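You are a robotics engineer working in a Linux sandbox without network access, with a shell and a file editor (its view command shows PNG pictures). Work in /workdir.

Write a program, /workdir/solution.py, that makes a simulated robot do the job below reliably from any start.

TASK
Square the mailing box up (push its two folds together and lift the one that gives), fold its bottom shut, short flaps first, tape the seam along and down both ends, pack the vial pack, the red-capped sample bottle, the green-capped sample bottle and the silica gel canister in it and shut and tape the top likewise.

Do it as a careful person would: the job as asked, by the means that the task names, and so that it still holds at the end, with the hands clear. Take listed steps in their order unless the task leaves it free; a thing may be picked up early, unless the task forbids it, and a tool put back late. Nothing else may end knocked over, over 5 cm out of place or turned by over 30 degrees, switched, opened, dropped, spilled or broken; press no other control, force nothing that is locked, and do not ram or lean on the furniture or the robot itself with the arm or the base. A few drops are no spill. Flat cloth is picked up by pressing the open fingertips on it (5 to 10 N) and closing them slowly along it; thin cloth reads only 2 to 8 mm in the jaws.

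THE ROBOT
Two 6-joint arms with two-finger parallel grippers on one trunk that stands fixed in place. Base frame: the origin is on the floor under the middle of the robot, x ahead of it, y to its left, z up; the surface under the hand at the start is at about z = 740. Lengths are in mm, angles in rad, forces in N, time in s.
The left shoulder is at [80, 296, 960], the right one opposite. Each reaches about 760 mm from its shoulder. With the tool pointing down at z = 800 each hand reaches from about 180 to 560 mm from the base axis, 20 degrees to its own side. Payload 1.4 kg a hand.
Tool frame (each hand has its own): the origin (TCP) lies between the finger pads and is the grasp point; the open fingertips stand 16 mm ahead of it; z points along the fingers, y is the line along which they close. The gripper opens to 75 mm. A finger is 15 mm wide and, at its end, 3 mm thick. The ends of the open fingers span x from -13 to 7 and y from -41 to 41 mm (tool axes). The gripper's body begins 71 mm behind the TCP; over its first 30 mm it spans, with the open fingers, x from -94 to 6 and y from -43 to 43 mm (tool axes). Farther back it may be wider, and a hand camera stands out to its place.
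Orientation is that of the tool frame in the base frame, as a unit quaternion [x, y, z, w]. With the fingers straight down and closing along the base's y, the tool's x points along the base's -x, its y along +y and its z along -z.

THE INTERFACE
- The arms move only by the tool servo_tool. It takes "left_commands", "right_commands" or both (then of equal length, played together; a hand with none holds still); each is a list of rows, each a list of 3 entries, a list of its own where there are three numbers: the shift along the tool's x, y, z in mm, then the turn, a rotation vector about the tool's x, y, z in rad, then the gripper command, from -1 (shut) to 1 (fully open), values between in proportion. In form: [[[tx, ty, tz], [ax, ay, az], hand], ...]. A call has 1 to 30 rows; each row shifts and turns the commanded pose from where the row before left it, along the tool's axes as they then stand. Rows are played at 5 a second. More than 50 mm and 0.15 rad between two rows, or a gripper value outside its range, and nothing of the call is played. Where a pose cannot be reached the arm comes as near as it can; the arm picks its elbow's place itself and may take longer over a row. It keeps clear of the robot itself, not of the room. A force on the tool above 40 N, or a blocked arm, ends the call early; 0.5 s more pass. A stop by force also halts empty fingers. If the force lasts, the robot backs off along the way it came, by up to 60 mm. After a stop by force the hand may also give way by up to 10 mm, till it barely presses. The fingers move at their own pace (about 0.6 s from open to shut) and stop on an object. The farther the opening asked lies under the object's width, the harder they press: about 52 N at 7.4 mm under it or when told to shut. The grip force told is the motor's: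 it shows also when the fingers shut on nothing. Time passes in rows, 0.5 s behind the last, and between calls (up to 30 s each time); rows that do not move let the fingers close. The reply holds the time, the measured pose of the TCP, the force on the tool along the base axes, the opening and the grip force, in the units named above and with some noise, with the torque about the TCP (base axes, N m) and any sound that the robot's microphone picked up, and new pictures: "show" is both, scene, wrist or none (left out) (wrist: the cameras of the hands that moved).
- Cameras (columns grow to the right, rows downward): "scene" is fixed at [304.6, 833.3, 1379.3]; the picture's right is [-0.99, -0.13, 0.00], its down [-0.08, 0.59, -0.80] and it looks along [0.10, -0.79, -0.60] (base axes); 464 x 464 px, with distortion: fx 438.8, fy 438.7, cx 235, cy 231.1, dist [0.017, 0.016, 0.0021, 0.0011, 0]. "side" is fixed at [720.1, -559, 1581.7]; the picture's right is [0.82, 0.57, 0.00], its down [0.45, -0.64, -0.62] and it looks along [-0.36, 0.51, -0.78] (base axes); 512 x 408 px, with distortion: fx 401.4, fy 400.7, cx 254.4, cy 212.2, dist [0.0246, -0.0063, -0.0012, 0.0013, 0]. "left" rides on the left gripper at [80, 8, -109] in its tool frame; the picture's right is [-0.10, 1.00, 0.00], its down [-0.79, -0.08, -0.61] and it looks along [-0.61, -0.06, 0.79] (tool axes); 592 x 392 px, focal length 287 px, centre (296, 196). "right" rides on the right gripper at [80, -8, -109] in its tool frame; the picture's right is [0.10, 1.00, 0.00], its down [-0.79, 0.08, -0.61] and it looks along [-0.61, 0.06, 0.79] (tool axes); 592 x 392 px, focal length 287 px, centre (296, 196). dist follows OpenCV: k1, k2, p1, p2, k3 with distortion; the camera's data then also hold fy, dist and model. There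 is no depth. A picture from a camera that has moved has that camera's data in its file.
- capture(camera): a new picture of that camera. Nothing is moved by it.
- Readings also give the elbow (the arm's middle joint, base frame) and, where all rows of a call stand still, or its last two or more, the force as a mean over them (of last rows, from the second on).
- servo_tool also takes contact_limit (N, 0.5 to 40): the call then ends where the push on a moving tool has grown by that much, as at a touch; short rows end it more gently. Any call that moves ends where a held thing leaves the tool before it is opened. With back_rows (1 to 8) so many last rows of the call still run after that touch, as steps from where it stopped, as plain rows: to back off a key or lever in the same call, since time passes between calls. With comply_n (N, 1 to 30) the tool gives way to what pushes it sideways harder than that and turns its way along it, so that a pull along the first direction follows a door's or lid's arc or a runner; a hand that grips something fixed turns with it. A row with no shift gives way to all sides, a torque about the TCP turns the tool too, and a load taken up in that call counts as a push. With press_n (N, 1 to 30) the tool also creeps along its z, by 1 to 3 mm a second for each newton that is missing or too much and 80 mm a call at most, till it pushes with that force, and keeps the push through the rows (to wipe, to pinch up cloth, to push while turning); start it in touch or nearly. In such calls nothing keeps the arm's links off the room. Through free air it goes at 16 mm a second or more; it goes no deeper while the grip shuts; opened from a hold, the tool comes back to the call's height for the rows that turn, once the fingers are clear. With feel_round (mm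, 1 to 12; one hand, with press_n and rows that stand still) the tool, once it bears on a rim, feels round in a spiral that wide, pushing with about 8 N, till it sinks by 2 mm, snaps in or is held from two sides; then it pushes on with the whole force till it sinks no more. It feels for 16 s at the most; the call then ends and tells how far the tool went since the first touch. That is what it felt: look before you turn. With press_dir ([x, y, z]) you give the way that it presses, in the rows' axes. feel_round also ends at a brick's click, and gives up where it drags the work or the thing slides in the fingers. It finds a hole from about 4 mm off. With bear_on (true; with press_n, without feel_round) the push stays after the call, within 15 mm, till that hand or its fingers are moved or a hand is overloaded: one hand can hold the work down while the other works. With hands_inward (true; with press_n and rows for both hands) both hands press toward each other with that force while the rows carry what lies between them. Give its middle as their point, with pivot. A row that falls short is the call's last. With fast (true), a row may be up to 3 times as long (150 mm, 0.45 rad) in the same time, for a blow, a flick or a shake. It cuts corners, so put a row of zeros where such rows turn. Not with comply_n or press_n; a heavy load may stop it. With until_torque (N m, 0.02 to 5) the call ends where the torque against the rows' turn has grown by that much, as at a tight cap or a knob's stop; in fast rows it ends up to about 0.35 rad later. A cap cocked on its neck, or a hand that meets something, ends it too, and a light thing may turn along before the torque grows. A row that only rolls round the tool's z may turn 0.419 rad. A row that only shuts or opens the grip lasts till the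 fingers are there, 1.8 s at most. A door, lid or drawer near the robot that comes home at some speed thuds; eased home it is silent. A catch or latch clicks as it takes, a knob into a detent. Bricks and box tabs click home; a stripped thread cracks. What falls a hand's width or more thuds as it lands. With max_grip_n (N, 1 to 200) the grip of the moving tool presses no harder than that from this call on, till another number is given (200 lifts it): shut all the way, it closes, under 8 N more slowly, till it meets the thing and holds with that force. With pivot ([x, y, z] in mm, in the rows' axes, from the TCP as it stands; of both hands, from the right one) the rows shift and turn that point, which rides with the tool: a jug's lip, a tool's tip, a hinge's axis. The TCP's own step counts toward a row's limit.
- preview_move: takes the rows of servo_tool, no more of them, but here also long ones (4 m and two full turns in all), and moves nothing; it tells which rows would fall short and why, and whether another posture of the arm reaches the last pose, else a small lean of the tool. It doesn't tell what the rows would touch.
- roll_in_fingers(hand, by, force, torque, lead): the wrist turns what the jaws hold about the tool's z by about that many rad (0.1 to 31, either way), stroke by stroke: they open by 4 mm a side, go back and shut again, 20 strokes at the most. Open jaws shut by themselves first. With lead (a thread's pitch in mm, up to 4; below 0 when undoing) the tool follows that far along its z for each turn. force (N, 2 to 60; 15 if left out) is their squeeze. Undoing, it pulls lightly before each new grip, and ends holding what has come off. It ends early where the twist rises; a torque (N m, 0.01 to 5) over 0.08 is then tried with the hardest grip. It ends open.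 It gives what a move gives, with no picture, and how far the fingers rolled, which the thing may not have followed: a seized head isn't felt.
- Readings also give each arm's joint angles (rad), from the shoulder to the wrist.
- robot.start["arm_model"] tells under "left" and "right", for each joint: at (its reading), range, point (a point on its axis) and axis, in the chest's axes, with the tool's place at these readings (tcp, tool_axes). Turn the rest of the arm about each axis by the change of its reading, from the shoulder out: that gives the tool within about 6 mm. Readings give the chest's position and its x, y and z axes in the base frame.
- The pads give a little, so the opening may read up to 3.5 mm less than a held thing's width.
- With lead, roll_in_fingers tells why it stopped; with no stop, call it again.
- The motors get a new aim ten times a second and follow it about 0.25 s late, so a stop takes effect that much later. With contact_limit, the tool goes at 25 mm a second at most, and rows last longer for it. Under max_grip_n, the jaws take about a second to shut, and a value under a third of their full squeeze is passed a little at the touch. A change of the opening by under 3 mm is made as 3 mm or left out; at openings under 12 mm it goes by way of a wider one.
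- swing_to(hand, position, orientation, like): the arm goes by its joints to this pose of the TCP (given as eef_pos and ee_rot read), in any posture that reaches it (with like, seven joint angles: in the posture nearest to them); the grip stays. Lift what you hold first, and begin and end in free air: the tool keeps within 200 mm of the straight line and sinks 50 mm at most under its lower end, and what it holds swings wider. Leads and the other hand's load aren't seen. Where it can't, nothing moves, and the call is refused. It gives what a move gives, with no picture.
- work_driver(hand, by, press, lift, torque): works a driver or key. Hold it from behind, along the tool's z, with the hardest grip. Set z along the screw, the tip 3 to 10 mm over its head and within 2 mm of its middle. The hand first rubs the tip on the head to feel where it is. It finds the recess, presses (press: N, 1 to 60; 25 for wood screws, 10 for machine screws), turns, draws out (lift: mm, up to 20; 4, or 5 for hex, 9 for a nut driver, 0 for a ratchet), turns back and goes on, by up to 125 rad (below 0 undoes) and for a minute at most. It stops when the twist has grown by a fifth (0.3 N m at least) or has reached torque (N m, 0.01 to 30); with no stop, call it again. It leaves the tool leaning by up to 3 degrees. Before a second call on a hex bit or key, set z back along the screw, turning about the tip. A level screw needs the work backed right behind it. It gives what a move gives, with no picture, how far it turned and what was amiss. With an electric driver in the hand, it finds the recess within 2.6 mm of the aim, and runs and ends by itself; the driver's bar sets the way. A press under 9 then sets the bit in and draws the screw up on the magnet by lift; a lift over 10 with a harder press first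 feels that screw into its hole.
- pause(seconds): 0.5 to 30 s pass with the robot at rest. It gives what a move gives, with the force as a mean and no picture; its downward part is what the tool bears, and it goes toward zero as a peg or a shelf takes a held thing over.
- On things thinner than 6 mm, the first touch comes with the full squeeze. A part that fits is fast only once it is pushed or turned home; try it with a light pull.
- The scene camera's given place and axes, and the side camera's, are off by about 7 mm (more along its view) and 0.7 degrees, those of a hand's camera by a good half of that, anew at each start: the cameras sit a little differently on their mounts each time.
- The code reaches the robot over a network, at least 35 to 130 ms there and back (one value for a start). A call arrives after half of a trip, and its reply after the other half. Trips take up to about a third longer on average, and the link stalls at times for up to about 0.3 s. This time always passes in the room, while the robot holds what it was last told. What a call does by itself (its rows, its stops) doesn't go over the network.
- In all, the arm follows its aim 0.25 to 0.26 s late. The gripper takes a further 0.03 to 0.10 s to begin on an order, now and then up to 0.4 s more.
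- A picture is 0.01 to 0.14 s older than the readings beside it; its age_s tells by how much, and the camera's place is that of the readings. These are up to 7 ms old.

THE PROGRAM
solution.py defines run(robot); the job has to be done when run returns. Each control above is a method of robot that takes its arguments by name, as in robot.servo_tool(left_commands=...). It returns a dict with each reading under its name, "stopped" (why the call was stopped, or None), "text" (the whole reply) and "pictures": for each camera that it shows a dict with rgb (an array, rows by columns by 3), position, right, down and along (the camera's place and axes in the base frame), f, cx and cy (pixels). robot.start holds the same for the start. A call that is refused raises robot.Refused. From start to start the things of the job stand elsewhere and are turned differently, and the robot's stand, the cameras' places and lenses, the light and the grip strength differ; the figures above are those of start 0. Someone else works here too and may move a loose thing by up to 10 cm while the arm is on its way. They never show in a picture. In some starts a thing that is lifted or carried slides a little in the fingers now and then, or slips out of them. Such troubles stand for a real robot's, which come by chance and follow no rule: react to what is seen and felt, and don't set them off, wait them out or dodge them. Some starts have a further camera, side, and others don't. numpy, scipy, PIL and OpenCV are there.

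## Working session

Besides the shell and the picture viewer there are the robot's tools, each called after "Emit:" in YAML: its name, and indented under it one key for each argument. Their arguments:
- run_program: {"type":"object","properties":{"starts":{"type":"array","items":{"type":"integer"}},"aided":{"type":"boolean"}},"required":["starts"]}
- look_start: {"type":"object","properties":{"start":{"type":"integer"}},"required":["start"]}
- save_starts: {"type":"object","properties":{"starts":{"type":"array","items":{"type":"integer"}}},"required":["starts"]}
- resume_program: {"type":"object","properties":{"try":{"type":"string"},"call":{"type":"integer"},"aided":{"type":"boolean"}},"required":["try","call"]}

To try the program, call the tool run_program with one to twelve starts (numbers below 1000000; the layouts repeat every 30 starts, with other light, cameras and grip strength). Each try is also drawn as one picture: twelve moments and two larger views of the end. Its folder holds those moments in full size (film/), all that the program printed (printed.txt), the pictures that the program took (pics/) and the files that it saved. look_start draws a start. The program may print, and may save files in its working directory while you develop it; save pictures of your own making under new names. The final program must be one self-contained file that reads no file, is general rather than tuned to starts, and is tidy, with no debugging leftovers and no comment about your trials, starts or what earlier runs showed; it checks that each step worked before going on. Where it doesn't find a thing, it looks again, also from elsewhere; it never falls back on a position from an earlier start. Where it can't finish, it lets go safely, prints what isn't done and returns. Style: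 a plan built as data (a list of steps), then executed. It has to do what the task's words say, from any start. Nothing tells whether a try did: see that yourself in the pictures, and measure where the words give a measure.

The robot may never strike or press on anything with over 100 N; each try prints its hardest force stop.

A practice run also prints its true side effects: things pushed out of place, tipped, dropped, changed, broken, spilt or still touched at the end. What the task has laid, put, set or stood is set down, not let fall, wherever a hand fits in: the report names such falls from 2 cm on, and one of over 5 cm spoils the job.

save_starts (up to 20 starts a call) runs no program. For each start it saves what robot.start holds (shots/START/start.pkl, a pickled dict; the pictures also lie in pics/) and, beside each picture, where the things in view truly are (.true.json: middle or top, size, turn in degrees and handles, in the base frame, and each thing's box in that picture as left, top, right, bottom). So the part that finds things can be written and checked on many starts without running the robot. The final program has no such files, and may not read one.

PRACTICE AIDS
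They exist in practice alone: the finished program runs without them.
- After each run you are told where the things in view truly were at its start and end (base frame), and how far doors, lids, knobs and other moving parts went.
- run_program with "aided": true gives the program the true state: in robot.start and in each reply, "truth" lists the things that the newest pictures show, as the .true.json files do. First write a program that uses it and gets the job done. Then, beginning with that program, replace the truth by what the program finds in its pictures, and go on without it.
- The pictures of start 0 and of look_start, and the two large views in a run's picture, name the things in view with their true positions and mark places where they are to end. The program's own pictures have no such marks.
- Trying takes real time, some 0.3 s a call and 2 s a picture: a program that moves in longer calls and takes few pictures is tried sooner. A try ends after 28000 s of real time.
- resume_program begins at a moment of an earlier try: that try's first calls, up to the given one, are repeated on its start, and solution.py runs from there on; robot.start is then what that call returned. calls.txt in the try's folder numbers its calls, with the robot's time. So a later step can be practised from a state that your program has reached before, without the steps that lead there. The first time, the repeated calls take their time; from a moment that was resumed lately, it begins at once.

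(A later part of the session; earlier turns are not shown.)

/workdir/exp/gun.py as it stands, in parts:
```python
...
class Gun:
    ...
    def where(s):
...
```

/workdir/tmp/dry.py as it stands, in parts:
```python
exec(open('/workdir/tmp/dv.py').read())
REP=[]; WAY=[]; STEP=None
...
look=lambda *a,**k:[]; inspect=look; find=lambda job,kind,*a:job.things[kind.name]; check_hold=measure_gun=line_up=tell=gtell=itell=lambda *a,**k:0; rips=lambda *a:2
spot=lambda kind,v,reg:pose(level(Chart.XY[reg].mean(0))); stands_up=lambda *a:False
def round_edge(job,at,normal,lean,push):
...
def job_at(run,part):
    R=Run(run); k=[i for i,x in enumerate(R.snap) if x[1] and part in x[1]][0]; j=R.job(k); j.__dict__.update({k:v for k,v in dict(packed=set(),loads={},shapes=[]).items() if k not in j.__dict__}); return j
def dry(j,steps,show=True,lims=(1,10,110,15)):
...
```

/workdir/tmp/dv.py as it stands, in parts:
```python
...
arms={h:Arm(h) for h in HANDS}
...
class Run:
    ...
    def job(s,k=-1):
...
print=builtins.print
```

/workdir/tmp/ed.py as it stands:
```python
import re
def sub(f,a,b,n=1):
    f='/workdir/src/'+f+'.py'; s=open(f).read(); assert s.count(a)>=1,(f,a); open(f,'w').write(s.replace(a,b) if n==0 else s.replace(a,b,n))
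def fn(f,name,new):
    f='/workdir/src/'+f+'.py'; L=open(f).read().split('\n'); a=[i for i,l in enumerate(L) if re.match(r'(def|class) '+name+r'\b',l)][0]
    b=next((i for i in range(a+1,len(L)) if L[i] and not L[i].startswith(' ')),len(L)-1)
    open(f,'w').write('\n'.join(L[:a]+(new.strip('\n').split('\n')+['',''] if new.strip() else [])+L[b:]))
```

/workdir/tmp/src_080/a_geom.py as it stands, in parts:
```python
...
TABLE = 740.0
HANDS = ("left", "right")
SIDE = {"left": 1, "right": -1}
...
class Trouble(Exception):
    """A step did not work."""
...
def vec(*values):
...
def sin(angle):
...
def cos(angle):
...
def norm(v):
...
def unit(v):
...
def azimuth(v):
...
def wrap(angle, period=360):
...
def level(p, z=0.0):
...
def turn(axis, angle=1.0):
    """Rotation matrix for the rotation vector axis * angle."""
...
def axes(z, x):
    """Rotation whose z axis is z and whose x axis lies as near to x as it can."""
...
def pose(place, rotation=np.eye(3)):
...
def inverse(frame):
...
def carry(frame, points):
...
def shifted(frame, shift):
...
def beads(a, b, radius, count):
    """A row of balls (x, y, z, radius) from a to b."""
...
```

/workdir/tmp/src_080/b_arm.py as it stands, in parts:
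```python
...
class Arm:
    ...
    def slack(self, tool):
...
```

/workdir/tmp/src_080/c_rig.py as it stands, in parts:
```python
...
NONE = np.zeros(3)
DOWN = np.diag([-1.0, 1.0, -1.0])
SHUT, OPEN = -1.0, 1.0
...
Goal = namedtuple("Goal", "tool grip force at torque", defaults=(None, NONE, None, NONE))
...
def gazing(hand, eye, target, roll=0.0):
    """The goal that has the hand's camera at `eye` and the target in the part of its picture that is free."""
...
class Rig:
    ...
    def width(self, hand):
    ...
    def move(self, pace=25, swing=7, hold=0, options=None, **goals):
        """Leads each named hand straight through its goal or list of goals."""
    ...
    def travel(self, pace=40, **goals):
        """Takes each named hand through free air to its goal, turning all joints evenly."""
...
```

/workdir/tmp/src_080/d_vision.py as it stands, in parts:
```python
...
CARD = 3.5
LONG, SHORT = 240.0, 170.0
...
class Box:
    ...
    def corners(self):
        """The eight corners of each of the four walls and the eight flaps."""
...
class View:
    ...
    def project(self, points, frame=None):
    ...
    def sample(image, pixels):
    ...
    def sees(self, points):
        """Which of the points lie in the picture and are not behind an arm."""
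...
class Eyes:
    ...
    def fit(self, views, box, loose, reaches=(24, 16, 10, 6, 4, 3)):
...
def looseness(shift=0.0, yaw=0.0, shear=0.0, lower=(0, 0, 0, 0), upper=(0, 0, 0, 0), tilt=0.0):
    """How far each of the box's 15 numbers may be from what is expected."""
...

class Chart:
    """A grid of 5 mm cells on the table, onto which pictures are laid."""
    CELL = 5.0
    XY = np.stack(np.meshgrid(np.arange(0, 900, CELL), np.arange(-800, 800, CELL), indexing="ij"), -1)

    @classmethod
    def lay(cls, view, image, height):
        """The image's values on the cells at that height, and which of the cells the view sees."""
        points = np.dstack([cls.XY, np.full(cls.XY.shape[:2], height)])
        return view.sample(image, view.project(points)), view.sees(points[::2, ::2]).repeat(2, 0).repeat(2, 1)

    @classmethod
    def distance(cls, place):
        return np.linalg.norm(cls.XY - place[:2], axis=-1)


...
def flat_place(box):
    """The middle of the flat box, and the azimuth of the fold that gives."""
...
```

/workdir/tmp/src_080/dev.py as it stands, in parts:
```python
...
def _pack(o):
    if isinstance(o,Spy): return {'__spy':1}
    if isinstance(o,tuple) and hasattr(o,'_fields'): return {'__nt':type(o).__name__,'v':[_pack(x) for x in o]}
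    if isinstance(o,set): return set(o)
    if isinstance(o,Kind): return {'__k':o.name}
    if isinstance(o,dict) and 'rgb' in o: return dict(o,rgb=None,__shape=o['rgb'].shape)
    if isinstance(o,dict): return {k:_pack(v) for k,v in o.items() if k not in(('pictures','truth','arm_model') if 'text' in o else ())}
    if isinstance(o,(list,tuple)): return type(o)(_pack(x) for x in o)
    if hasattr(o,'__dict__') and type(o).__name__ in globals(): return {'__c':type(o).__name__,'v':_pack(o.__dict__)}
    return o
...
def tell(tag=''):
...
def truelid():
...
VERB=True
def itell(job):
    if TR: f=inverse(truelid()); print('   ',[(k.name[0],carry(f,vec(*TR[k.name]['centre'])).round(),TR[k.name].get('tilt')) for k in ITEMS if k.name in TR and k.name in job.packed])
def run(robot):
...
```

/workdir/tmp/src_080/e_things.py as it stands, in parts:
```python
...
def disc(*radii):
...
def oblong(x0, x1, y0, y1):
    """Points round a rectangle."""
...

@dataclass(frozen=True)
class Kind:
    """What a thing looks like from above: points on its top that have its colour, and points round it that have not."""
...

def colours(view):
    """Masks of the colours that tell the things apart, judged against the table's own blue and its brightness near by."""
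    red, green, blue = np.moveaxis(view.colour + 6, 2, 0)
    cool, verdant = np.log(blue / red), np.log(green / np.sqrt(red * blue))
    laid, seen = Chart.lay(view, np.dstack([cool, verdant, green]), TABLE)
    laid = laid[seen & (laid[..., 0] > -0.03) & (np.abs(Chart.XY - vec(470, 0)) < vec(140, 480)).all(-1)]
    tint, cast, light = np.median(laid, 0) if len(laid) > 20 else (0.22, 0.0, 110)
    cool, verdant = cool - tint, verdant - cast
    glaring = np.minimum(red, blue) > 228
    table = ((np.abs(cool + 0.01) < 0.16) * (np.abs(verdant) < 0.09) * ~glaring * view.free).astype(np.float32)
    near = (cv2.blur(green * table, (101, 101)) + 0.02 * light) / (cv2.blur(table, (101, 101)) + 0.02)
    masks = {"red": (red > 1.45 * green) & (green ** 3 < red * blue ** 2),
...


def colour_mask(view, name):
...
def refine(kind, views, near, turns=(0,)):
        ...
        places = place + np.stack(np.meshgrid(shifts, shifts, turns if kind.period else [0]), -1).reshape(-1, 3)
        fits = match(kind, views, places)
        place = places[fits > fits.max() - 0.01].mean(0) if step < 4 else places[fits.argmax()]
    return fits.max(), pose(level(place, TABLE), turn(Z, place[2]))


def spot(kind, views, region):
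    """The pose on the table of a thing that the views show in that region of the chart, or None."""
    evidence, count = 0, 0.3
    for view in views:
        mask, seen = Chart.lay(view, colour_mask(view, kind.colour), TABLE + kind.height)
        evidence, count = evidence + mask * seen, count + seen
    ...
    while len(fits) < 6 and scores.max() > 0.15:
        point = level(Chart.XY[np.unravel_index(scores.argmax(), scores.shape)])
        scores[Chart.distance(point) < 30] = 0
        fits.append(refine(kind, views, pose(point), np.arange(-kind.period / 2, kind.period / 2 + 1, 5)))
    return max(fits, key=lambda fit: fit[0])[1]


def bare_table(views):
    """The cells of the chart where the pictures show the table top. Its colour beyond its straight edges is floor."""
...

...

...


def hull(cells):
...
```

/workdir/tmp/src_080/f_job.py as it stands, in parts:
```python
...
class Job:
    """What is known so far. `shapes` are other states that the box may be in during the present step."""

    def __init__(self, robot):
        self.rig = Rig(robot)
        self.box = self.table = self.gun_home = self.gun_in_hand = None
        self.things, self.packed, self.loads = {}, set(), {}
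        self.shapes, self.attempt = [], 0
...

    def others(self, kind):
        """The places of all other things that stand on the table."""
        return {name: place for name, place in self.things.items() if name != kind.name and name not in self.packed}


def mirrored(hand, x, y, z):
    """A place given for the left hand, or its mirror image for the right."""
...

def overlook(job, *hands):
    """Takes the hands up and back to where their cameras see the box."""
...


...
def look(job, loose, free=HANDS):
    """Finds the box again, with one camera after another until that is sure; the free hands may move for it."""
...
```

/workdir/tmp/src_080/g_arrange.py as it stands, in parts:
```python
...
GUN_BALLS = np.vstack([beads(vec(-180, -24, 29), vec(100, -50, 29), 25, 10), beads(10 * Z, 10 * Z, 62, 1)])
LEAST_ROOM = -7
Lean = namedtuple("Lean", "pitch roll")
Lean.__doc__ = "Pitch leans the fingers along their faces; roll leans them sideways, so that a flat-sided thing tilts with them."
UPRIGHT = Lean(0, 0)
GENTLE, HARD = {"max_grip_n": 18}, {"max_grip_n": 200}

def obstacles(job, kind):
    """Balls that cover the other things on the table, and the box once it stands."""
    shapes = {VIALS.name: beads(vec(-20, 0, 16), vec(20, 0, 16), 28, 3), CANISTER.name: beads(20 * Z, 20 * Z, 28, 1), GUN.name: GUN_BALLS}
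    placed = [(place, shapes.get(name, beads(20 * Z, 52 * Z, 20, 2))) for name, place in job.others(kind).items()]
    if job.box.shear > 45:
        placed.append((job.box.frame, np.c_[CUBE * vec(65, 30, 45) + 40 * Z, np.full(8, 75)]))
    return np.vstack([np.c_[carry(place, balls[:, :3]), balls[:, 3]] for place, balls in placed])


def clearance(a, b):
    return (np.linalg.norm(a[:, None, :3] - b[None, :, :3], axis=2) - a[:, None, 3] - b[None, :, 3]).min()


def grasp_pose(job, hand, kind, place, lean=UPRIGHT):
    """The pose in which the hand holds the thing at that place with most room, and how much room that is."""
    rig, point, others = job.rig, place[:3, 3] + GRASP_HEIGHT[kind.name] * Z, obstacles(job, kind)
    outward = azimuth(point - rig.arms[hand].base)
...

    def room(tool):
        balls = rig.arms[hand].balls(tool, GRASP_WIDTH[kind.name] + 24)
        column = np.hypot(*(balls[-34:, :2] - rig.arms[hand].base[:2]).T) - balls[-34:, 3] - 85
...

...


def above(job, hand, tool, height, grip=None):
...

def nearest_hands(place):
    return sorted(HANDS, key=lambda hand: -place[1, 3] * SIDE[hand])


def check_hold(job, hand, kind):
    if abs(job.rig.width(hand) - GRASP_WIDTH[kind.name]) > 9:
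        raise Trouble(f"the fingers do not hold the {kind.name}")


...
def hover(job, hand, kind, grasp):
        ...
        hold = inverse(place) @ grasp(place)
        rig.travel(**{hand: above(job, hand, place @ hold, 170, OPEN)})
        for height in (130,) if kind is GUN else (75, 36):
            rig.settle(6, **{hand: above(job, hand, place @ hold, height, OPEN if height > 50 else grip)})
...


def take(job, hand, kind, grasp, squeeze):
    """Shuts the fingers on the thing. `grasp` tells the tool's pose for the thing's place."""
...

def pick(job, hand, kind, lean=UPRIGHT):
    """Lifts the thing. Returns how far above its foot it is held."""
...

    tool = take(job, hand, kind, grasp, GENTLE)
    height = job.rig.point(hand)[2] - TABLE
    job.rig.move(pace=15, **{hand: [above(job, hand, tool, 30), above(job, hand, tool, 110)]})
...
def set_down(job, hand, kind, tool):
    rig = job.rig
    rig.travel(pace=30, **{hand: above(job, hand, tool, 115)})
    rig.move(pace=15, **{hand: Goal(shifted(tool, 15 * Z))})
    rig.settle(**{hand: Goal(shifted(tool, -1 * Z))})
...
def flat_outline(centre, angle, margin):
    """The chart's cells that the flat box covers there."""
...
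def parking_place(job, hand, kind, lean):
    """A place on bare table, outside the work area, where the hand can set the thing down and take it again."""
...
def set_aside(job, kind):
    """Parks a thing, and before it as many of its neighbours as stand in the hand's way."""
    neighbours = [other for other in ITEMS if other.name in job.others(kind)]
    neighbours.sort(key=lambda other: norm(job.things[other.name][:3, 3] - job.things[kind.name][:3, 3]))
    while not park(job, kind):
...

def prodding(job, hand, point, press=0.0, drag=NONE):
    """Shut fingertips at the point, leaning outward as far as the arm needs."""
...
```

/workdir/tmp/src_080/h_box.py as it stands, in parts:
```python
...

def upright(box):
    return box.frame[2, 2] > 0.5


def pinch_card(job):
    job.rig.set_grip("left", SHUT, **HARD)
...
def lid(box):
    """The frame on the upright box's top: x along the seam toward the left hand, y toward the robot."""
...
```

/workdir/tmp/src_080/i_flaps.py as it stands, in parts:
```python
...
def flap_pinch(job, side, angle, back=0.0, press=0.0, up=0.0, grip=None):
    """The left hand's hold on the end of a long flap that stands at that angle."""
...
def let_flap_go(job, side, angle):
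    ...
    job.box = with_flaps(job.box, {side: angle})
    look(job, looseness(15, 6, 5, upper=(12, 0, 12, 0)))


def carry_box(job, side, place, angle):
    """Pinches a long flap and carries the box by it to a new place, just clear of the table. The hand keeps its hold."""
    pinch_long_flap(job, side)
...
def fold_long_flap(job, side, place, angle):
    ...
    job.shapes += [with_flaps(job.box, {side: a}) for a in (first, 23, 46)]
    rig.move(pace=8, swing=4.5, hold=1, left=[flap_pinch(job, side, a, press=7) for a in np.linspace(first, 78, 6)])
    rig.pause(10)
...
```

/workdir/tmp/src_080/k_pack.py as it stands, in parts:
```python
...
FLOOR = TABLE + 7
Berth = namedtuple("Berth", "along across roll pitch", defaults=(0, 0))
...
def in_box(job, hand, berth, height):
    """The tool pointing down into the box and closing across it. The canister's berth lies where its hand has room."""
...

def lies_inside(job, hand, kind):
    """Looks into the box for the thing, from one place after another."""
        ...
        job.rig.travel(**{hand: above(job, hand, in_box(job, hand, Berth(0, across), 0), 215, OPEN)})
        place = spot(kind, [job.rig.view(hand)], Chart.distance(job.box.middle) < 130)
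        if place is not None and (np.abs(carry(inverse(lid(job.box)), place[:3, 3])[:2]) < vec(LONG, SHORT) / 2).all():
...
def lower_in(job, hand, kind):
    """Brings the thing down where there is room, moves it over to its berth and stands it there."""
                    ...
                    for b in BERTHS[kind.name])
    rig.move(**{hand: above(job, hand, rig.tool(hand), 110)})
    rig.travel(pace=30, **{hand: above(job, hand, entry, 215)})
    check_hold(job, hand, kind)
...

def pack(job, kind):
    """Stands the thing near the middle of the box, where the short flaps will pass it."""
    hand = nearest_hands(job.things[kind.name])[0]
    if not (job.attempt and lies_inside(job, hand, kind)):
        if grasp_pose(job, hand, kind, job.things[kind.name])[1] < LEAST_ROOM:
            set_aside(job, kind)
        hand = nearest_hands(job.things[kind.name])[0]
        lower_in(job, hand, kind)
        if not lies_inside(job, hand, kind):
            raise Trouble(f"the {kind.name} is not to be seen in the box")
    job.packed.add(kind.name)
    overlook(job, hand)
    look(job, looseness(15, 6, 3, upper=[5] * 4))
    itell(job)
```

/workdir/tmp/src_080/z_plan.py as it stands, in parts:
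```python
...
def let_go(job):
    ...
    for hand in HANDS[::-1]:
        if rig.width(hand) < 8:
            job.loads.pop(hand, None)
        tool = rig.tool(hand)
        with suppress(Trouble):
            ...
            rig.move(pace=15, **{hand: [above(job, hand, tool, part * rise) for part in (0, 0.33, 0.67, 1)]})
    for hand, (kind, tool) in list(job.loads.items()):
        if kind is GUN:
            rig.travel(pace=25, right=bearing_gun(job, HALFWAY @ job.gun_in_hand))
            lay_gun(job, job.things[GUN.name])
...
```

View /workdir/tmp/m.png

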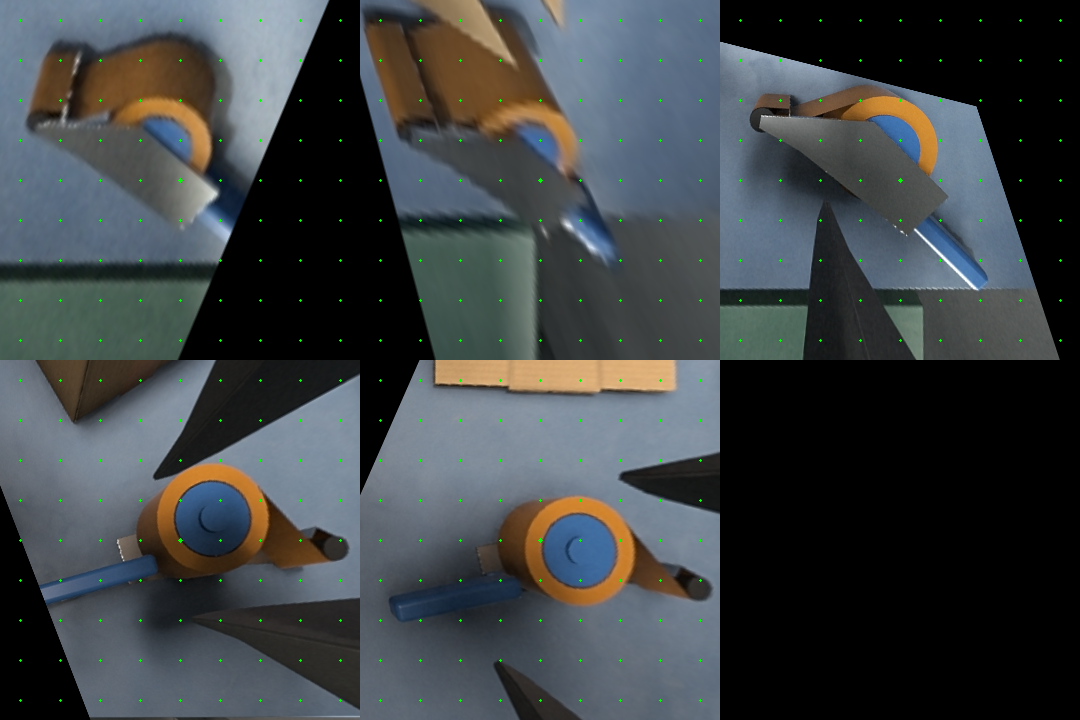

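```bash
cd /workdir; cat > tmp/e1.py <<'E'
exec(open('/workdir/tmp/ed.py').read())
s=open('/workdir/src/e_things.py').read()
a=s.index('@dataclass(frozen=True)\nclass Kind'); b=s.index('def colours(view)')
s=s[:a]+'''Mark = namedtuple("Mark", "colour inside outside")
Mark.__doc__ = "Points on a thing that have a colour as seen from above, and points round them that have not."


@dataclass(frozen=True)
class Kind:
    """A thing as it rests on the table. Its first mark is a patch of that radius at that height; the fingers hold it `held_at`."""
    name: str
    height: float
    radius: float
    held_at: float
    width: float
    marks: tuple
    period: float = 0.0


def bottle(colour):
    return Kind(f"{colour}-capped sample bottle", 70, 13, 69, 27, (Mark(colour, disc(5, 11), disc(16, 22)),))


def on_its_side(kind):
    """A bottle that has fallen over: the cap at the origin, and the body toward -x, where it hides the table."""
    marks = (Mark(kind.marks[0].colour, oblong(-3, 3, -9, 9), oblong(-15, 15, -21, 21)),
             Mark("table", oblong(-80, 22, -33, 33), oblong(-58, -22, -7, 7)))
    return replace(kind, height=21, radius=9, held_at=23, width=38, marks=marks, period=360)


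VIALS = Kind("vial pack", 38, 19, 33, 45, (Mark("white", np.vstack([oblong(-36, 36, -15, 18), oblong(-30, 30, -12, 2)]),
                                                np.vstack([oblong(-42, 42, -21, 24), oblong(-50, 50, -28, 31)])),), 180)
RED, GREEN = bottle("red"), bottle("green")
CANISTER = Kind("silica gel canister", 42, 22, 35, 44, (Mark("white", disc(10, 20), disc(25, 33)),))
GUN = Kind("tape gun", 54, 37, 29, 22, (Mark("blue", np.vstack([disc(20, 34), oblong(-180, -72, -32, -17) - 8 * Z]),
                                             np.vstack([disc(41, 48), oblong(-200, -58, -39, -10) - 8 * Z])),), 360)
ITEMS = (VIALS, RED, GREEN, CANISTER)
FALLEN = {kind.name: on_its_side(kind) for kind in (RED, GREEN)}


'''+s[b:]
open('/workdir/src/e_things.py','w').write(s)
fn('e_things','match','''
def match(mark, height, views, places):
    """How well the mark fits the pictures at each place (x, y, angle): 1 at best."""
    points = np.vstack([mark.inside, mark.outside])
    c, s = cos(places[:, 2:]), sin(places[:, 2:])
    world = np.stack([places[:, :1] + c * points[:, 0] - s * points[:, 1], places[:, 1:2] + s * points[:, 0] + c * points[:, 1],
                      np.broadcast_to(points[:, 2] + TABLE + height, (len(places), len(points)))], -1)
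    total, count = np.zeros(world.shape[:2]), np.full(world.shape[:2], 1e-6)
    for view in views:
        middle = world[len(world) // 2].mean(0)
        if view.sees(middle + disc(0, 25)).mean() > 0.3:
            pixels, ray = view.project(world), view.frame[:3, 3] - middle
            weight = view.sample(view.free, pixels) * unit(ray)[2] ** 2 / norm(ray)
            total, count = total + weight * view.sample(colour_mask(view, mark.colour), pixels), count + weight
    share = np.where(count > 1e-4, total / count, 0.5)
    return share[:, :len(mark.inside)].mean(1) - share[:, len(mark.inside):].mean(1)
''')
sub('e_things','fits = match(kind, views, places)','fits = np.mean([match(mark, kind.height, views, places) for mark in kind.marks], 0)')
sub('e_things','colour_mask(view, kind.colour), TABLE','colour_mask(view, kind.marks[0].colour), TABLE')
sub('e_things','''    """The pose on the table of a thing that the views show in that region of the chart, or None."""''','''    """The best fit of a thing in that region of the chart, and its pose on the table: None if the views do not show it."""''')
sub('e_things','return max(fits, key=lambda fit: fit[0])[1]','return max(fits, key=lambda fit: fit[0])')

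sub('f_job','''        self.things, self.packed, self.loads = {}, set(), {}''','''        self.things, self.packed, self.loads, self.astray = {}, set(), {}, {}''')
sub('f_job','''    """What is known so far. `shapes` are other states that the box may be in during the present step."""''','''    """What is known so far.

    `shapes` are other states that the box may be in during the present step; `astray` tells where things left the fingers.
    """''')
fn('f_job','find','''
def vacant(job, kind, near=None, radius=140):
    """The cells of the table on which the thing may be."""
    cells = hull(job.table)
    for place in job.others(kind).values():
        cells &= Chart.distance(place[:3, 3]) > 35
    return cells if near is None else cells & (Chart.distance(near) < radius)


def sweep(job, near):
    """Yields pictures of one part of the table after another."""
    for hand in sorted(HANDS, key=lambda hand: 0 if near is None else -near[1] * SIDE[hand]):
        for x, y in ((400, 330), (540, 150), (300, 130), (520, 480)):
            job.rig.travel(**{hand: gazing(hand, mirrored(hand, 170 + 0.3 * x, 130 + 0.6 * y, 1170), mirrored(hand, x, y, TABLE))})
            yield job.rig.view(hand)


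def find(job, kind, views, near=None):
    """Where a thing stands: by these views, or else by new ones from other places."""
    place, more = spot(kind, views, vacant(job, kind, near))[1], sweep(job, near)
    while place is None:
        view = next(more, None)
        if view is None:
            raise Trouble(f"the {kind.name} is not in sight")
        place = spot(kind, [view], vacant(job, kind))[1]
    return place


def examine(job, forms, near):
    """Looks from three sides for a thing that has fallen. Returns the form that fits best, and its place."""
    rig, more = job.rig, sweep(job, near)

    def best(views, cells):
        return max(((*spot(form, views, cells), form) for form in forms), key=lambda found: found[0])

    while True:
        hand, views = nearest_hands(pose(near))[0], []
        out = level(near - rig.arms[hand].base)
        for side in (-1, 0, 1):
            eye = level(rig.arms[hand].base, 1120) + turn(Z, azimuth(out) + 24 * side) @ X * np.clip(norm(out) - 130 + 60 * abs(side), 190, 420)
            rig.travel(**{hand: gazing(hand, eye, level(near, TABLE))._replace(grip=OPEN)})
            views.append(rig.view(hand))
        _, place, form = best(views, vacant(job, forms[0], near, 240))
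        if place is not None:
            return form, place
        while place is None:
            view = next(more, None)
            if view is None:
                raise Trouble(f"the {form.name} is not in sight")
            place = best([view], vacant(job, forms[0]))[1]
        near = place[:3, 3]
''')
sub('f_job','''def overlook(job''','''def nearest_hands(place):
    return sorted(HANDS, key=lambda hand: -place[1, 3] * SIDE[hand])


def overlook(job''')
fn('g_arrange','nearest_hands','')
s=open('/workdir/src/g_arrange.py').read()
s=re.sub(r'GRASP_HEIGHT = .*\nGRASP_WIDTH = .*\n','',s).replace('GRASP_HEIGHT[kind.name]','kind.held_at').replace('GRASP_WIDTH[kind.name]','kind.width')
open('/workdir/src/g_arrange.py','w').write(s)
sub('k_pack','GRASP_WIDTH[kind.name]','kind.width')
sub('k_pack','Chart.distance(job.box.middle) < 130)','Chart.distance(job.box.middle) < 130)[1]')
fn('g_arrange','grasp_pose','''
def roominess(job, hand, kind):
    """A measure of how much room the hand has in a pose: to its joints' ends, its own column, the table and the other things."""
    rig, others = job.rig, obstacles(job, kind)

    def room(tool):
        balls = rig.arms[hand].balls(tool, kind.width + 24)
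        column = np.hypot(*(balls[-34:, :2] - rig.arms[hand].base[:2]).T) - balls[-34:, 3] - 85
        bulky = balls[balls[:, 3] > 20]
        shelf = np.linalg.norm(np.maximum(np.abs(bulky[:, :3]) - SHELF, 0), axis=1) - bulky[:, 3]
        return min(3 * rig.slack(hand, Goal(tool), 11), clearance(balls, others) + 4, column.min(), shelf.min(),
                   (bulky[:, 2] - bulky[:, 3]).min() - TABLE, 25)

    return room


def grasp_pose(job, hand, kind, place, lean=UPRIGHT):
    """The pose in which the hand holds the thing at that place with most room, and how much room that is."""
    point, room = place[:3, 3] + kind.held_at * Z, roominess(job, hand, kind)
    outward = azimuth(point - job.rig.arms[hand].base)
    angles = azimuth(place[:3, 0]) + vec(0, 180) if kind.period else outward + np.arange(-100, 101, 10)
    tools = [pose(point, turn(Z, angle) @ turn(Y, -lean.pitch) @ turn(X, lean.roll) @ DOWN) for angle in angles]
    return max(((tool, room(tool) - abs(wrap(azimuth(-tool[:3, 0]) - outward)) / 50) for tool in tools), key=lambda found: found[1])
''')
sub('g_arrange','LEAST_ROOM = -7\n','LEAST_ROOM = -7\nSHELF = vec(160, 440, 840)\n')
sub('g_arrange','''> 9:
        raise Trouble(f"the fingers do not''','''> 9:
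        job.astray[kind.name] = job.rig.point(hand)
        raise Trouble(f"the fingers do not''')
sub('g_arrange','''def prodding(job''','''# ---------------------------------------------------------------- things that have fallen

BOTTLE_FOOT = pose(vec(-64, 0, 19), axes(X, -Z))


def ways_to_hold(job, hand, kind, place):
    """Holds on a fallen bottle's body, in its own axes, that lean toward its foot or its cap; with the room that each has."""
    room = roominess(job, hand, kind)
    holds = [pose(vec(-34, 0, kind.held_at), turn(Y, lean) @ turn(Z, way) @ DOWN) for lean in range(-45, 66, 5) for way in (0, 180)]
    return [(hold, room(place @ hold)) for hold in holds if room(place @ hold) > LEAST_ROOM + 2]


def way_up(job, hand, kind, place, targets):
    """The roomiest way to stand a fallen bottle on one of the targets: (room, hold, the bottle's new frame), or None."""
    room, ways = roominess(job, hand, kind), []
    for hold, first in ways_to_hold(job, hand, kind, place):
        frames = [pose(target[:3, 3], turn(Z, angle)) @ inverse(BOTTLE_FOOT) for target in targets for angle in range(0, 360, 15)]
        ways += [(min(first, room(frame @ hold)), hold, frame) for frame in frames if hold[0, 2] < -0.3]
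    return max((way for way in ways if way[0] > LEAST_ROOM + 2), key=lambda way: way[0], default=None)


def way_round(job, hand, kind, place, target):
    """Like way_up, but to lay the bottle on the target, crosswise to the arm, from where it can be stood up."""
    room = roominess(job, hand, kind)
    frames = [target @ pose(NONE, turn(Z, angle)) @ pose(34 * X) for angle in (-110, -90, -70, 70, 90, 110)]
    ways = [(min(first, room(frame @ hold)), hold, frame) for hold, first in ways_to_hold(job, hand, kind, place) for frame in frames]
    return max((way for way in ways if way[0] > LEAST_ROOM + 2), key=lambda way: way[0], default=None)


def raise_bottle(job, kind):
    """Stands a fallen bottle up, or lays it so that this can be done. Returns where it is then."""
    place = job.things[kind.name]
    for hand in nearest_hands(place):
        target = parking_place(job, hand, replace(kind, held_at=40), UPRIGHT)
        way = target is not None and (way_up(job, hand, kind, place, [target]) or way_round(job, hand, kind, place, target))
        if way:
            _, hold, frame = way
            tell(f"way {way[0]:.0f} {hold[:3, 2].round(2)} {frame[:3, 3]} {frame[2, 0]:.0f}")
            tool = take(job, hand, kind, lambda place: place @ hold, GENTLE)
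            job.rig.move(pace=15, **{hand: [above(job, hand, tool, 30), above(job, hand, tool, 110)]})
            set_down(job, hand, kind, frame @ hold)
            return frame[:3, 3]
    raise Trouble(f"there is no way to stand the {kind.name} up")


def retrieve(job, kind):
    """Finds a thing that has left the fingers, and stands it up if it has fallen over."""
    for _ in range(4):
        form, job.things[kind.name] = examine(job, (kind, FALLEN[kind.name]) if kind.name in FALLEN else (kind,), job.astray[kind.name])
        tell(f"examined {form.height} {job.things[kind.name][:3, 3]}")
        if form is kind:
            del job.astray[kind.name]
            return
        job.astray[kind.name] = raise_bottle(job, form)
    raise Trouble(f"the {kind.name} will not stand")


# ---------------------------------------------------------------- sliding the box

def prodding(job''')
sub('i_flaps','flap_pinch(job, side, a, press=7) for a in np.linspace(first, 78, 6)]','flap_pinch(job, side, a, press=np.interp(a, (55, 78), (7, 5.5)))\n                                              for a in np.linspace(first, 78, 6)]')
sub('z_plan','''        if rig.width(hand) < 8:
            job.loads.pop(hand, None)
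''','''        if hand in job.loads and rig.width(hand) < 8:
            job.astray[job.loads.pop(hand)[0].name] = rig.point(hand)
''')
sub('z_plan','''    for hand, (kind, tool) in list(job.loads.items()):
''','''    for hand, (kind, tool) in list(job.loads.items()):
        job.astray[kind.name] = tool[:3, 3]
''')
sub('z_plan','''upper=(12, 0, 12, 0)))
''','''upper=(12, 0, 12, 0)))
                for kind in (*ITEMS, GUN):
                    if kind.name in job.astray:
                        retrieve(job, kind)
''')
sub('dev',"if isinstance(o,Kind): return {'__k':o.name}","if isinstance(o,Kind): return {'__k':o.name}")
sub('dev',"dict(packed=set(),loads={},shapes=[])","dict(packed=set(),loads={},shapes=[],astray={})")
E
python3 tmp/e1.py; ./bd; sed -i 's/^spot=lambda kind,v,reg:pose(level(Chart.XY\[reg\].mean(0)))/spot=lambda kind,v,reg:(1,pose(level(Chart.XY[reg].mean(0))))/' tmp/dry.py
cat > tmp/t4.py <<'E'
exec(open('/workdir/tmp/dv.py').read())
R=Run('80:59'); j=R.job(2); j.astray={}
for ns in ([67],[69],[72],[74],[67,69,72]):
    vs=[R.view(n) for n in ns]
    for f in (RED,FALLEN[RED.name]):
        t=time.time(); fit,p=spot(f,vs,vacant(j,RED,vec(350,-340,0),240)); print(ns,f.height,round(fit,2),p is not None and (carry(p,vec(-29*(f.height<30),0,0))[:2],round(azimuth(p[:3,0]))),round(time.time()-t,1),end=' | ')
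    print()
# how often is there a way up?
kind=FALLEN[RED.name]; j.things={k:v for k,v in j.things.items() if k!=GUN.name}
for c in ((333,-390),(300,-300),(450,-280),(600,-317),(365,-550),(400,-100),(640,-100),(260,-325)):
    o=''; t=time.time()
    for a in range(0,360,30):
        p=pose(vec(*c,740),turn(Z,a))@pose(34*X); j.things[RED.name]=p; tg=parking_place(j,'right',replace(kind,held_at=40),UPRIGHT)
        w=way_up(j,'right',kind,p,[tg]); w2=w or way_round(j,'right',kind,p,tg)
        o+=f" {w[0]:3.0f}" if w else (f" r{(way_up(j,'right',kind,w2[2],[tg]) or [-99])[0]:2.0f}" if w2 else '  --')
    print(c,tg[:2,3],o,round((time.time()-t)/12,1))
E
python3 tmp/t4.py
```

```text
[67] 70 0.63 (array([ 317., -402.]), 0) 0.2 | [67] 21 1.0 (array([ 340.7, -392.4]), -112) 0.4 | 
[69] 70 0.65 (array([ 318., -405.]), 0) 0.1 | [69] 21 1.0 (array([ 333.8, -390.2]), -101) 0.2 | 
[72] 70 0.64 (array([ 313., -406.]), 0) 0.1 | [72] 21 1.0 (array([ 338.5, -389.6]), -110) 0.3 | 
[74] 70 0.59 (array([ 309., -404.]), 0) 0.1 | [74] 21 0.99 (array([ 331.3, -388.9]), -99) 0.4 | 
[67, 69, 72] 70 0.54 (array([ 316.4, -404.6]), 0) 0.2 | [67, 69, 72] 21 1.0 (array([ 335.5, -389.9]), -106) 0.7 | 
(333, -390) [ 365. -410.]   12  12  12  12   9   9   9   9  12  12  12  12 0.5
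(300, -300) [ 365. -350.]   12  12  12  12  12   0 r12   0  12  12  12  12 0.6
(450, -280) [ 365. -415.]  r12 r12   3  12  12   9   9   9  12  12  12 r12 0.7
(600, -317) [ 365. -415.]  r12 r12 r12  --   9   9   9   9  12  -- r12 r12 0.6
(365, -550) [ 365. -415.]  r12  12  12   9   9   9   9  12  12  -4 r12 r12 0.7
(400, -100) [ 365. -350.]  r12 r12 r12   4  12  12   9   9   9  12  12   8 0.9
(640, -100) [ 365. -350.]  r12 r12 r12  --  --   9   9   9   9  --  -- r12 0.6
(260, -325) [ 365. -415.]   12  12  12  12   9 r12 r12 r12   9  12  12  12 1.0
```

```bash
cd /workdir; cat > tmp/e1.py <<'E'
exec(open('/workdir/tmp/ed.py').read())
sub('e_things','match(mark, kind.height, views, places)','match(mark, near[2, 3] + kind.height, views, places)')
sub('e_things','points[:, 2] + TABLE + height','points[:, 2] + height')
sub('e_things','return fits.max(), pose(level(place, TABLE), turn(Z, place[2]))','return fits.max(), pose(level(place, near[2, 3]), turn(Z, place[2]))')
sub('e_things','point = level(Chart.XY[np.unravel_index(scores.argmax(), scores.shape)])','point = level(Chart.XY[np.unravel_index(scores.argmax(), scores.shape)], ground)')
sub('e_things','def spot(kind, views, region):','def spot(kind, views, region, ground=TABLE):')
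sub('e_things','colour), TABLE + kind.height)','colour), ground + kind.height)')
sub('e_things','and its pose on the table: None if','and its pose: None if')
sub('e_things','def bare_table(','''def best_form(forms, views, region, ground=TABLE):
    """The form of a thing that fits the views best, and its pose."""
    (_, place), form = max(((spot(form, views, region, ground), form) for form in forms), key=lambda found: found[0][0])
    return form, place


def bare_table(''')
sub('f_job','''        """The places of all other things that stand on the table."""
        return {name: place for name, place in self.things.items() if name != kind.name and name not in self.packed}''','''        """The places of all other things."""
        return {name: place for name, place in self.things.items() if name != kind.name}''')
sub('f_job','''self.things, self.packed, self.loads, self.astray = {}, set(), {}, {}''','''self.things, self.loads, self.astray = {}, {}, {}''')
sub('f_job','''    rig, more = job.rig, sweep(job, near)

    def best(views, cells):
        return max(((*spot(form, views, cells), form) for form in forms), key=lambda found: found[0])

''','''    rig, more = job.rig, sweep(job, near)
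''')
sub('f_job','_, place, form = best(views, vacant(job, forms[0], near, 240))','form, place = best_form(forms, views, vacant(job, forms[0], near, 240))')
sub('f_job','place = best([view], vacant(job, forms[0]))[1]','place = best_form(forms, [view], vacant(job, forms[0]))[1]')
fn('g_arrange','obstacles','''
def obstacles(job, kind):
    """Balls that cover the other things."""
    shapes = {VIALS.name: beads(vec(-20, 0, 16), vec(20, 0, 16), 28, 3), CANISTER.name: beads(20 * Z, 20 * Z, 28, 1), GUN.name: GUN_BALLS}
    placed = [(place, shapes.get(name, beads(20 * Z, 52 * Z, 20, 2))) for name, place in job.others(kind).items()]
    return np.vstack([np.c_[carry(place, balls[:, :3]), balls[:, 3]] for place, balls in placed])


def beyond_walls(box, points):
    """How far the points lie outside the upright box's walls; below zero inside them."""
    beyond = np.abs(carry(inverse(box.frame), points)[..., :2]) - vec(LONG, SHORT) / 2
    return np.minimum(beyond.max(-1), 0) + np.linalg.norm(np.maximum(beyond, 0), axis=-1)
''')
sub('g_arrange','''    """A measure of how much room the hand has in a pose: to its joints' ends, its own column, the table and the other things."""
    rig, others = job.rig, obstacles(job, kind)
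''','''    """A measure of the hand's room in a pose: to its joints' ends, the robot, the table, the box and the other things."""
    rig, others, rim = job.rig, obstacles(job, kind), job.box.corners()[..., 2].max()
''')
sub('g_arrange','''        return min(3 * rig.slack(hand, Goal(tool), 11), clearance(balls, others) + 4, column.min(), shelf.min(),
                   (bulky''','''        walls = np.hypot(beyond_walls(job.box, balls[:, :3]), np.maximum(balls[:, 2] - rim, 0)) - balls[:, 3]
        return min(3 * rig.slack(hand, Goal(tool), 11), clearance(balls, others) + 4, column.min(), shelf.min(),
                   walls.min() + 4 if upright(job.box) else np.inf, (bulky''')
sub('g_arrange','height = job.rig.point(hand)[2] - TABLE','height = job.rig.point(hand)[2] - job.things[kind.name][2, 3]')
sub('g_arrange','''    neighbours = [other for other in ITEMS if other.name in job.others(kind)]
''','''    neighbours = [other for other in ITEMS if other is not kind and job.things[other.name][2, 3] == TABLE]
''')
fn('g_arrange','retrieve','''
def retrieve(job, kind):
    """Finds a thing that has left the fingers, on the table or in the open box, and stands it up if it has fallen over."""
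    forms = (kind, FALLEN[kind.name]) if kind.name in FALLEN else (kind,)
    for _ in range(4):
        near, place = job.astray[kind.name], None
        if kind is not GUN and upright(job.box) and beyond_walls(job.box, near) < 60:
            form, place = look_inside(job, nearest_hands(pose(near))[0], forms)
        if place is None:
            form, place = examine(job, forms, near)
        if job.box.shear < 45 and flat_outline(*flat_place(job.box), 0)[Chart.distance(place[:3, 3]) < 5].any():
            place = shifted(place, 3 * CARD * Z)
        job.things[kind.name] = place
        tell(f"examined {form.height} {place[:3, 3]}")
        if form is kind:
            del job.astray[kind.name]
            return
        job.astray[kind.name] = raise_bottle(job, form)
    raise Trouble(f"the {kind.name} will not stand")
''')
sub('g_arrange','''            job.rig.move(pace=15, **{hand: [above(job, hand, tool, 30), above(job, hand, tool, 110)]})
            set_down(job, hand, kind, frame @ hold)''','''            lift(job, hand, tool)
            set_down(job, hand, kind, frame @ hold)''')
sub('g_arrange','''    job.rig.move(pace=15, **{hand: [above(job, hand, tool, 30), above(job, hand, tool, 110)]})
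    return height''','''    lift(job, hand, tool)
    return height''')
sub('g_arrange','''def pick(job''','''def lift(job, hand, tool):
    """Raises what the hand holds, and clear of the box if it was inside."""
    inside = upright(job.box) and beyond_walls(job.box, tool[:3, 3]) < 0
    job.rig.move(pace=15, **{hand: [above(job, hand, tool, up) for up in ((30, 110, 170, 215) if inside else (30, 110))]})


def pick(job''')
sub('g_arrange','''    rig.travel(pace=30, **{hand: above(job, hand, tool, 115)})
''','''    rig.travel(pace=30, **{hand: above(job, hand, tool, max(115, rig.point(hand)[2] - tool[2, 3]))})
    rig.move(pace=20, **{hand: above(job, hand, tool, 110)})
''')
sub('g_arrange','''        rig.travel(**{hand: above(job, hand, place @ hold, 170, OPEN)})
''','''        rig.travel(**{hand: above(job, hand, place @ hold, 215 if upright(job.box) and kind is not GUN else 170, OPEN)})
''')
sub('h_box','''def upright(box):
    return box.frame[2, 2] > 0.5


''','')
sub('d_vision','''class Chart:''','''def upright(box):
    return box.frame[2, 2] > 0.5


class Chart:''')
fn('k_pack','lies_inside','''
def look_inside(job, hand, forms):
    """Looks into the box for a thing, from one place after another. Returns its form, and its place or None."""
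    for across in (0, -30, 30):
        job.rig.travel(**{hand: above(job, hand, in_box(job, hand, Berth(0, across), 0), 215, OPEN)})
        form, place = best_form(forms, [job.rig.view(hand)], vacant(job, forms[0], job.box.middle, 130), FLOOR - 2)
        if place is not None and beyond_walls(job.box, place[:3, 3]) < 0:
            tell(f"inside {across} {form.height} {carry(inverse(lid(job.box)), place[:3, 3])[:2]}")
            return form, place
    return forms[0], None
''')
fn('k_pack','pack','''
def pack(job, kind):
    """Stands the thing near the middle of the box, where the short flaps will pass it."""
    if grasp_pose(job, nearest_hands(job.things[kind.name])[0], kind, job.things[kind.name])[1] < LEAST_ROOM:
        set_aside(job, kind)
    hand = nearest_hands(job.things[kind.name])[0]
    lower_in(job, hand, kind)
    place = look_inside(job, hand, [kind])[1]
    if place is None:
        job.astray[kind.name] = job.box.middle
        raise Trouble(f"the {kind.name} is not to be seen in the box")
    job.things[kind.name] = place
    overlook(job, hand)
    look(job, looseness(15, 6, 3, upper=[5] * 4))
    itell(job, kind)
''')
sub('k_pack','''    rig.move(**{hand: above(job, hand, rig.tool(hand), 110)})
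''','''    rig.move(**{hand: above(job, hand, rig.tool(hand), FLOOR + height + 213 - rig.point(hand)[2])})
''')
sub('dev','''def itell(job):
    if TR: f=inverse(truelid()); print('   ',[(k.name[0],carry(f,vec(*TR[k.name]['centre'])).round(),TR[k.name].get('tilt')) for k in ITEMS if k.name in TR and k.name in job.packed])''','''def itell(job,kind):
    if TR: f=inverse(truelid()); print('   ',[(k.name[0],carry(f,vec(*TR[k.name]['centre'])).round(),TR[k.name].get('tilt')) for k in ITEMS[:ITEMS.index(kind)+1] if k.name in TR])''')
E
python3 tmp/e1.py; ./bd; grep -n 'packed\b' src/?_*.py; grep -h 'inside' runs/080_start*/dev.txt | sed 's/ box .*//; s/.*inside//' | tr '\n' ';' | cut -c1-1200; echo; grep -h "^    \[('v'.*'s'" runs/080_start*/dev.txt | sed 's/array//g' | cut -c1-170
```

```text
src/z_plan.py:81:    print("The box is packed, shut and taped.")
 0 [ -8.1 -47.2]; 0 [ 15.  -10.1]; 0 [15.4 35.7]; 0 [-23.8  14. ]; 0 [ -9.6 -46.9]; 0 [ 15.1 -12.2]; 0 [11.2 35.2]; 0 [-22.7  13.3]; 0 [-56.9  31.9]; 0 [ -8.5 -53.3]; 0 [ 13.4 -10. ]; 0 [15. 37.]; 0 [-24.5  18.7]; 0 [ -7.3 -47.1]; 0 [ 14.9 -12.7]; 0 [12.1 36.2]; 0 [-24.9  15.3]; 0 [ -9.6 -46.8]; 0 [14.9 -9.8]; 0 [11.9 35.6]; 0 [-21.4  15.1]; 0 [-12.3 -52.4]; 0 [16.7 -8.6]; 0 [ 8.3 35.9]; 0 [-26.7  14.3]; 0 [ -9.  -45.9]; 0 [ 14.5 -10.4]; 0 [13.2 36.8]; 0 [-24.2  12.9]; 0 [ -8.3 -55.6]; 0 [16.5 -9. ]; 0 [13.9 34. ]; 0 [-22.9  12.3]; 0 [-12.3 -51.4]; 0 [ 15. -11.]; 0 [11.4 36.9]; 0 [-24.3  14.1]; 0 [ -5.6 -46.8]; 0 [ 16.2 -10.5]; 0 [13.  32.8]; 0 [-26.3  12.7]; 0 [ -8.7 -51.6]; 0 [ 15.1 -11.3]; 0 [14.6 34.9]; 0 [-22.9  14.7];

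    [('v', ([  1., -51., -76.]), 0), ('r', ([ 19.,  -9., -62.]), 7), ('g', ([ 16.,  36., -64.]), 0), ('s', ([-23.,  14., -76.]), 7)]
    [('v', ([  1., -52., -76.]), 0), ('r', ([ 18., -10., -62.]), 7), ('g', ([ 15.,  38., -64.]), 0), ('s', ([-20.,  13., -76.]), 7)]
    [('v', ([ -2., -50., -78.]), 3), ('r', ([ 16.,  -9., -62.]), 6), ('g', ([ 14.,  38., -64.]), 0), ('s', ([-23.,  19., -76.]), 7)]
    [('v', ([  0., -52., -76.]), 0), ('r', ([ 19., -11., -62.]), 7), ('g', ([ 14.,  36., -64.]), 0), ('s', ([-23.,  14., -76.]), 7)]
    [('v', ([ -0., -52., -76.]), 0), ('r', ([ 19.,  -9., -62.]), 7), ('g', ([ 16.,  38., -64.]), 0), ('s', ([-19.,  14., -76.]), 6)]
    [('v', ([ -3., -53., -78.]), 3), ('r', ([ 17.,  -9., -64.]), 0), ('g', ([ 11.,  36., -64.]), 0), ('s', ([-25.,  14., -76.]), 7)]
    [('v', ([ -0., -50., -76.]), 0), ('r', ([ 15.,  -7., -64.]), 0), ('g', ([ 13.,  39., -64.]), 0), ('s', ([-22.,  15., -76.]), 7)]
    [('v', ([ -1., -52., -76.]), 0), ('r', ([ 18.,  -9., -64.]), 0), ('g', ([ 15.,  35., -64.]), 0), ('s', ([-19.,  11., -76.]), 6)]
    [('v', ([ -6., -50., -78.]), 3), ('r', ([ 17.,  -9., -62.]), 6), ('g', ([ 10.,  38., -64.]), 0), ('s', ([-26.,  15., -76.]), 8)]
    [('v', ([  4., -50., -76.]), 0), ('r', ([ 18.,  -7., -62.]), 7), ('g', ([ 15.,  36., -64.]), 0), ('s', ([-24.,  14., -76.]), 7)]
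    [('v', ([ -2., -50., -78.]), 3), ('r', ([ 17.,  -9., -62.]), 6), ('g', ([ 15.,  36., -64.]), 0), ('s', ([-23.,  16., -76.]), 7)]
```

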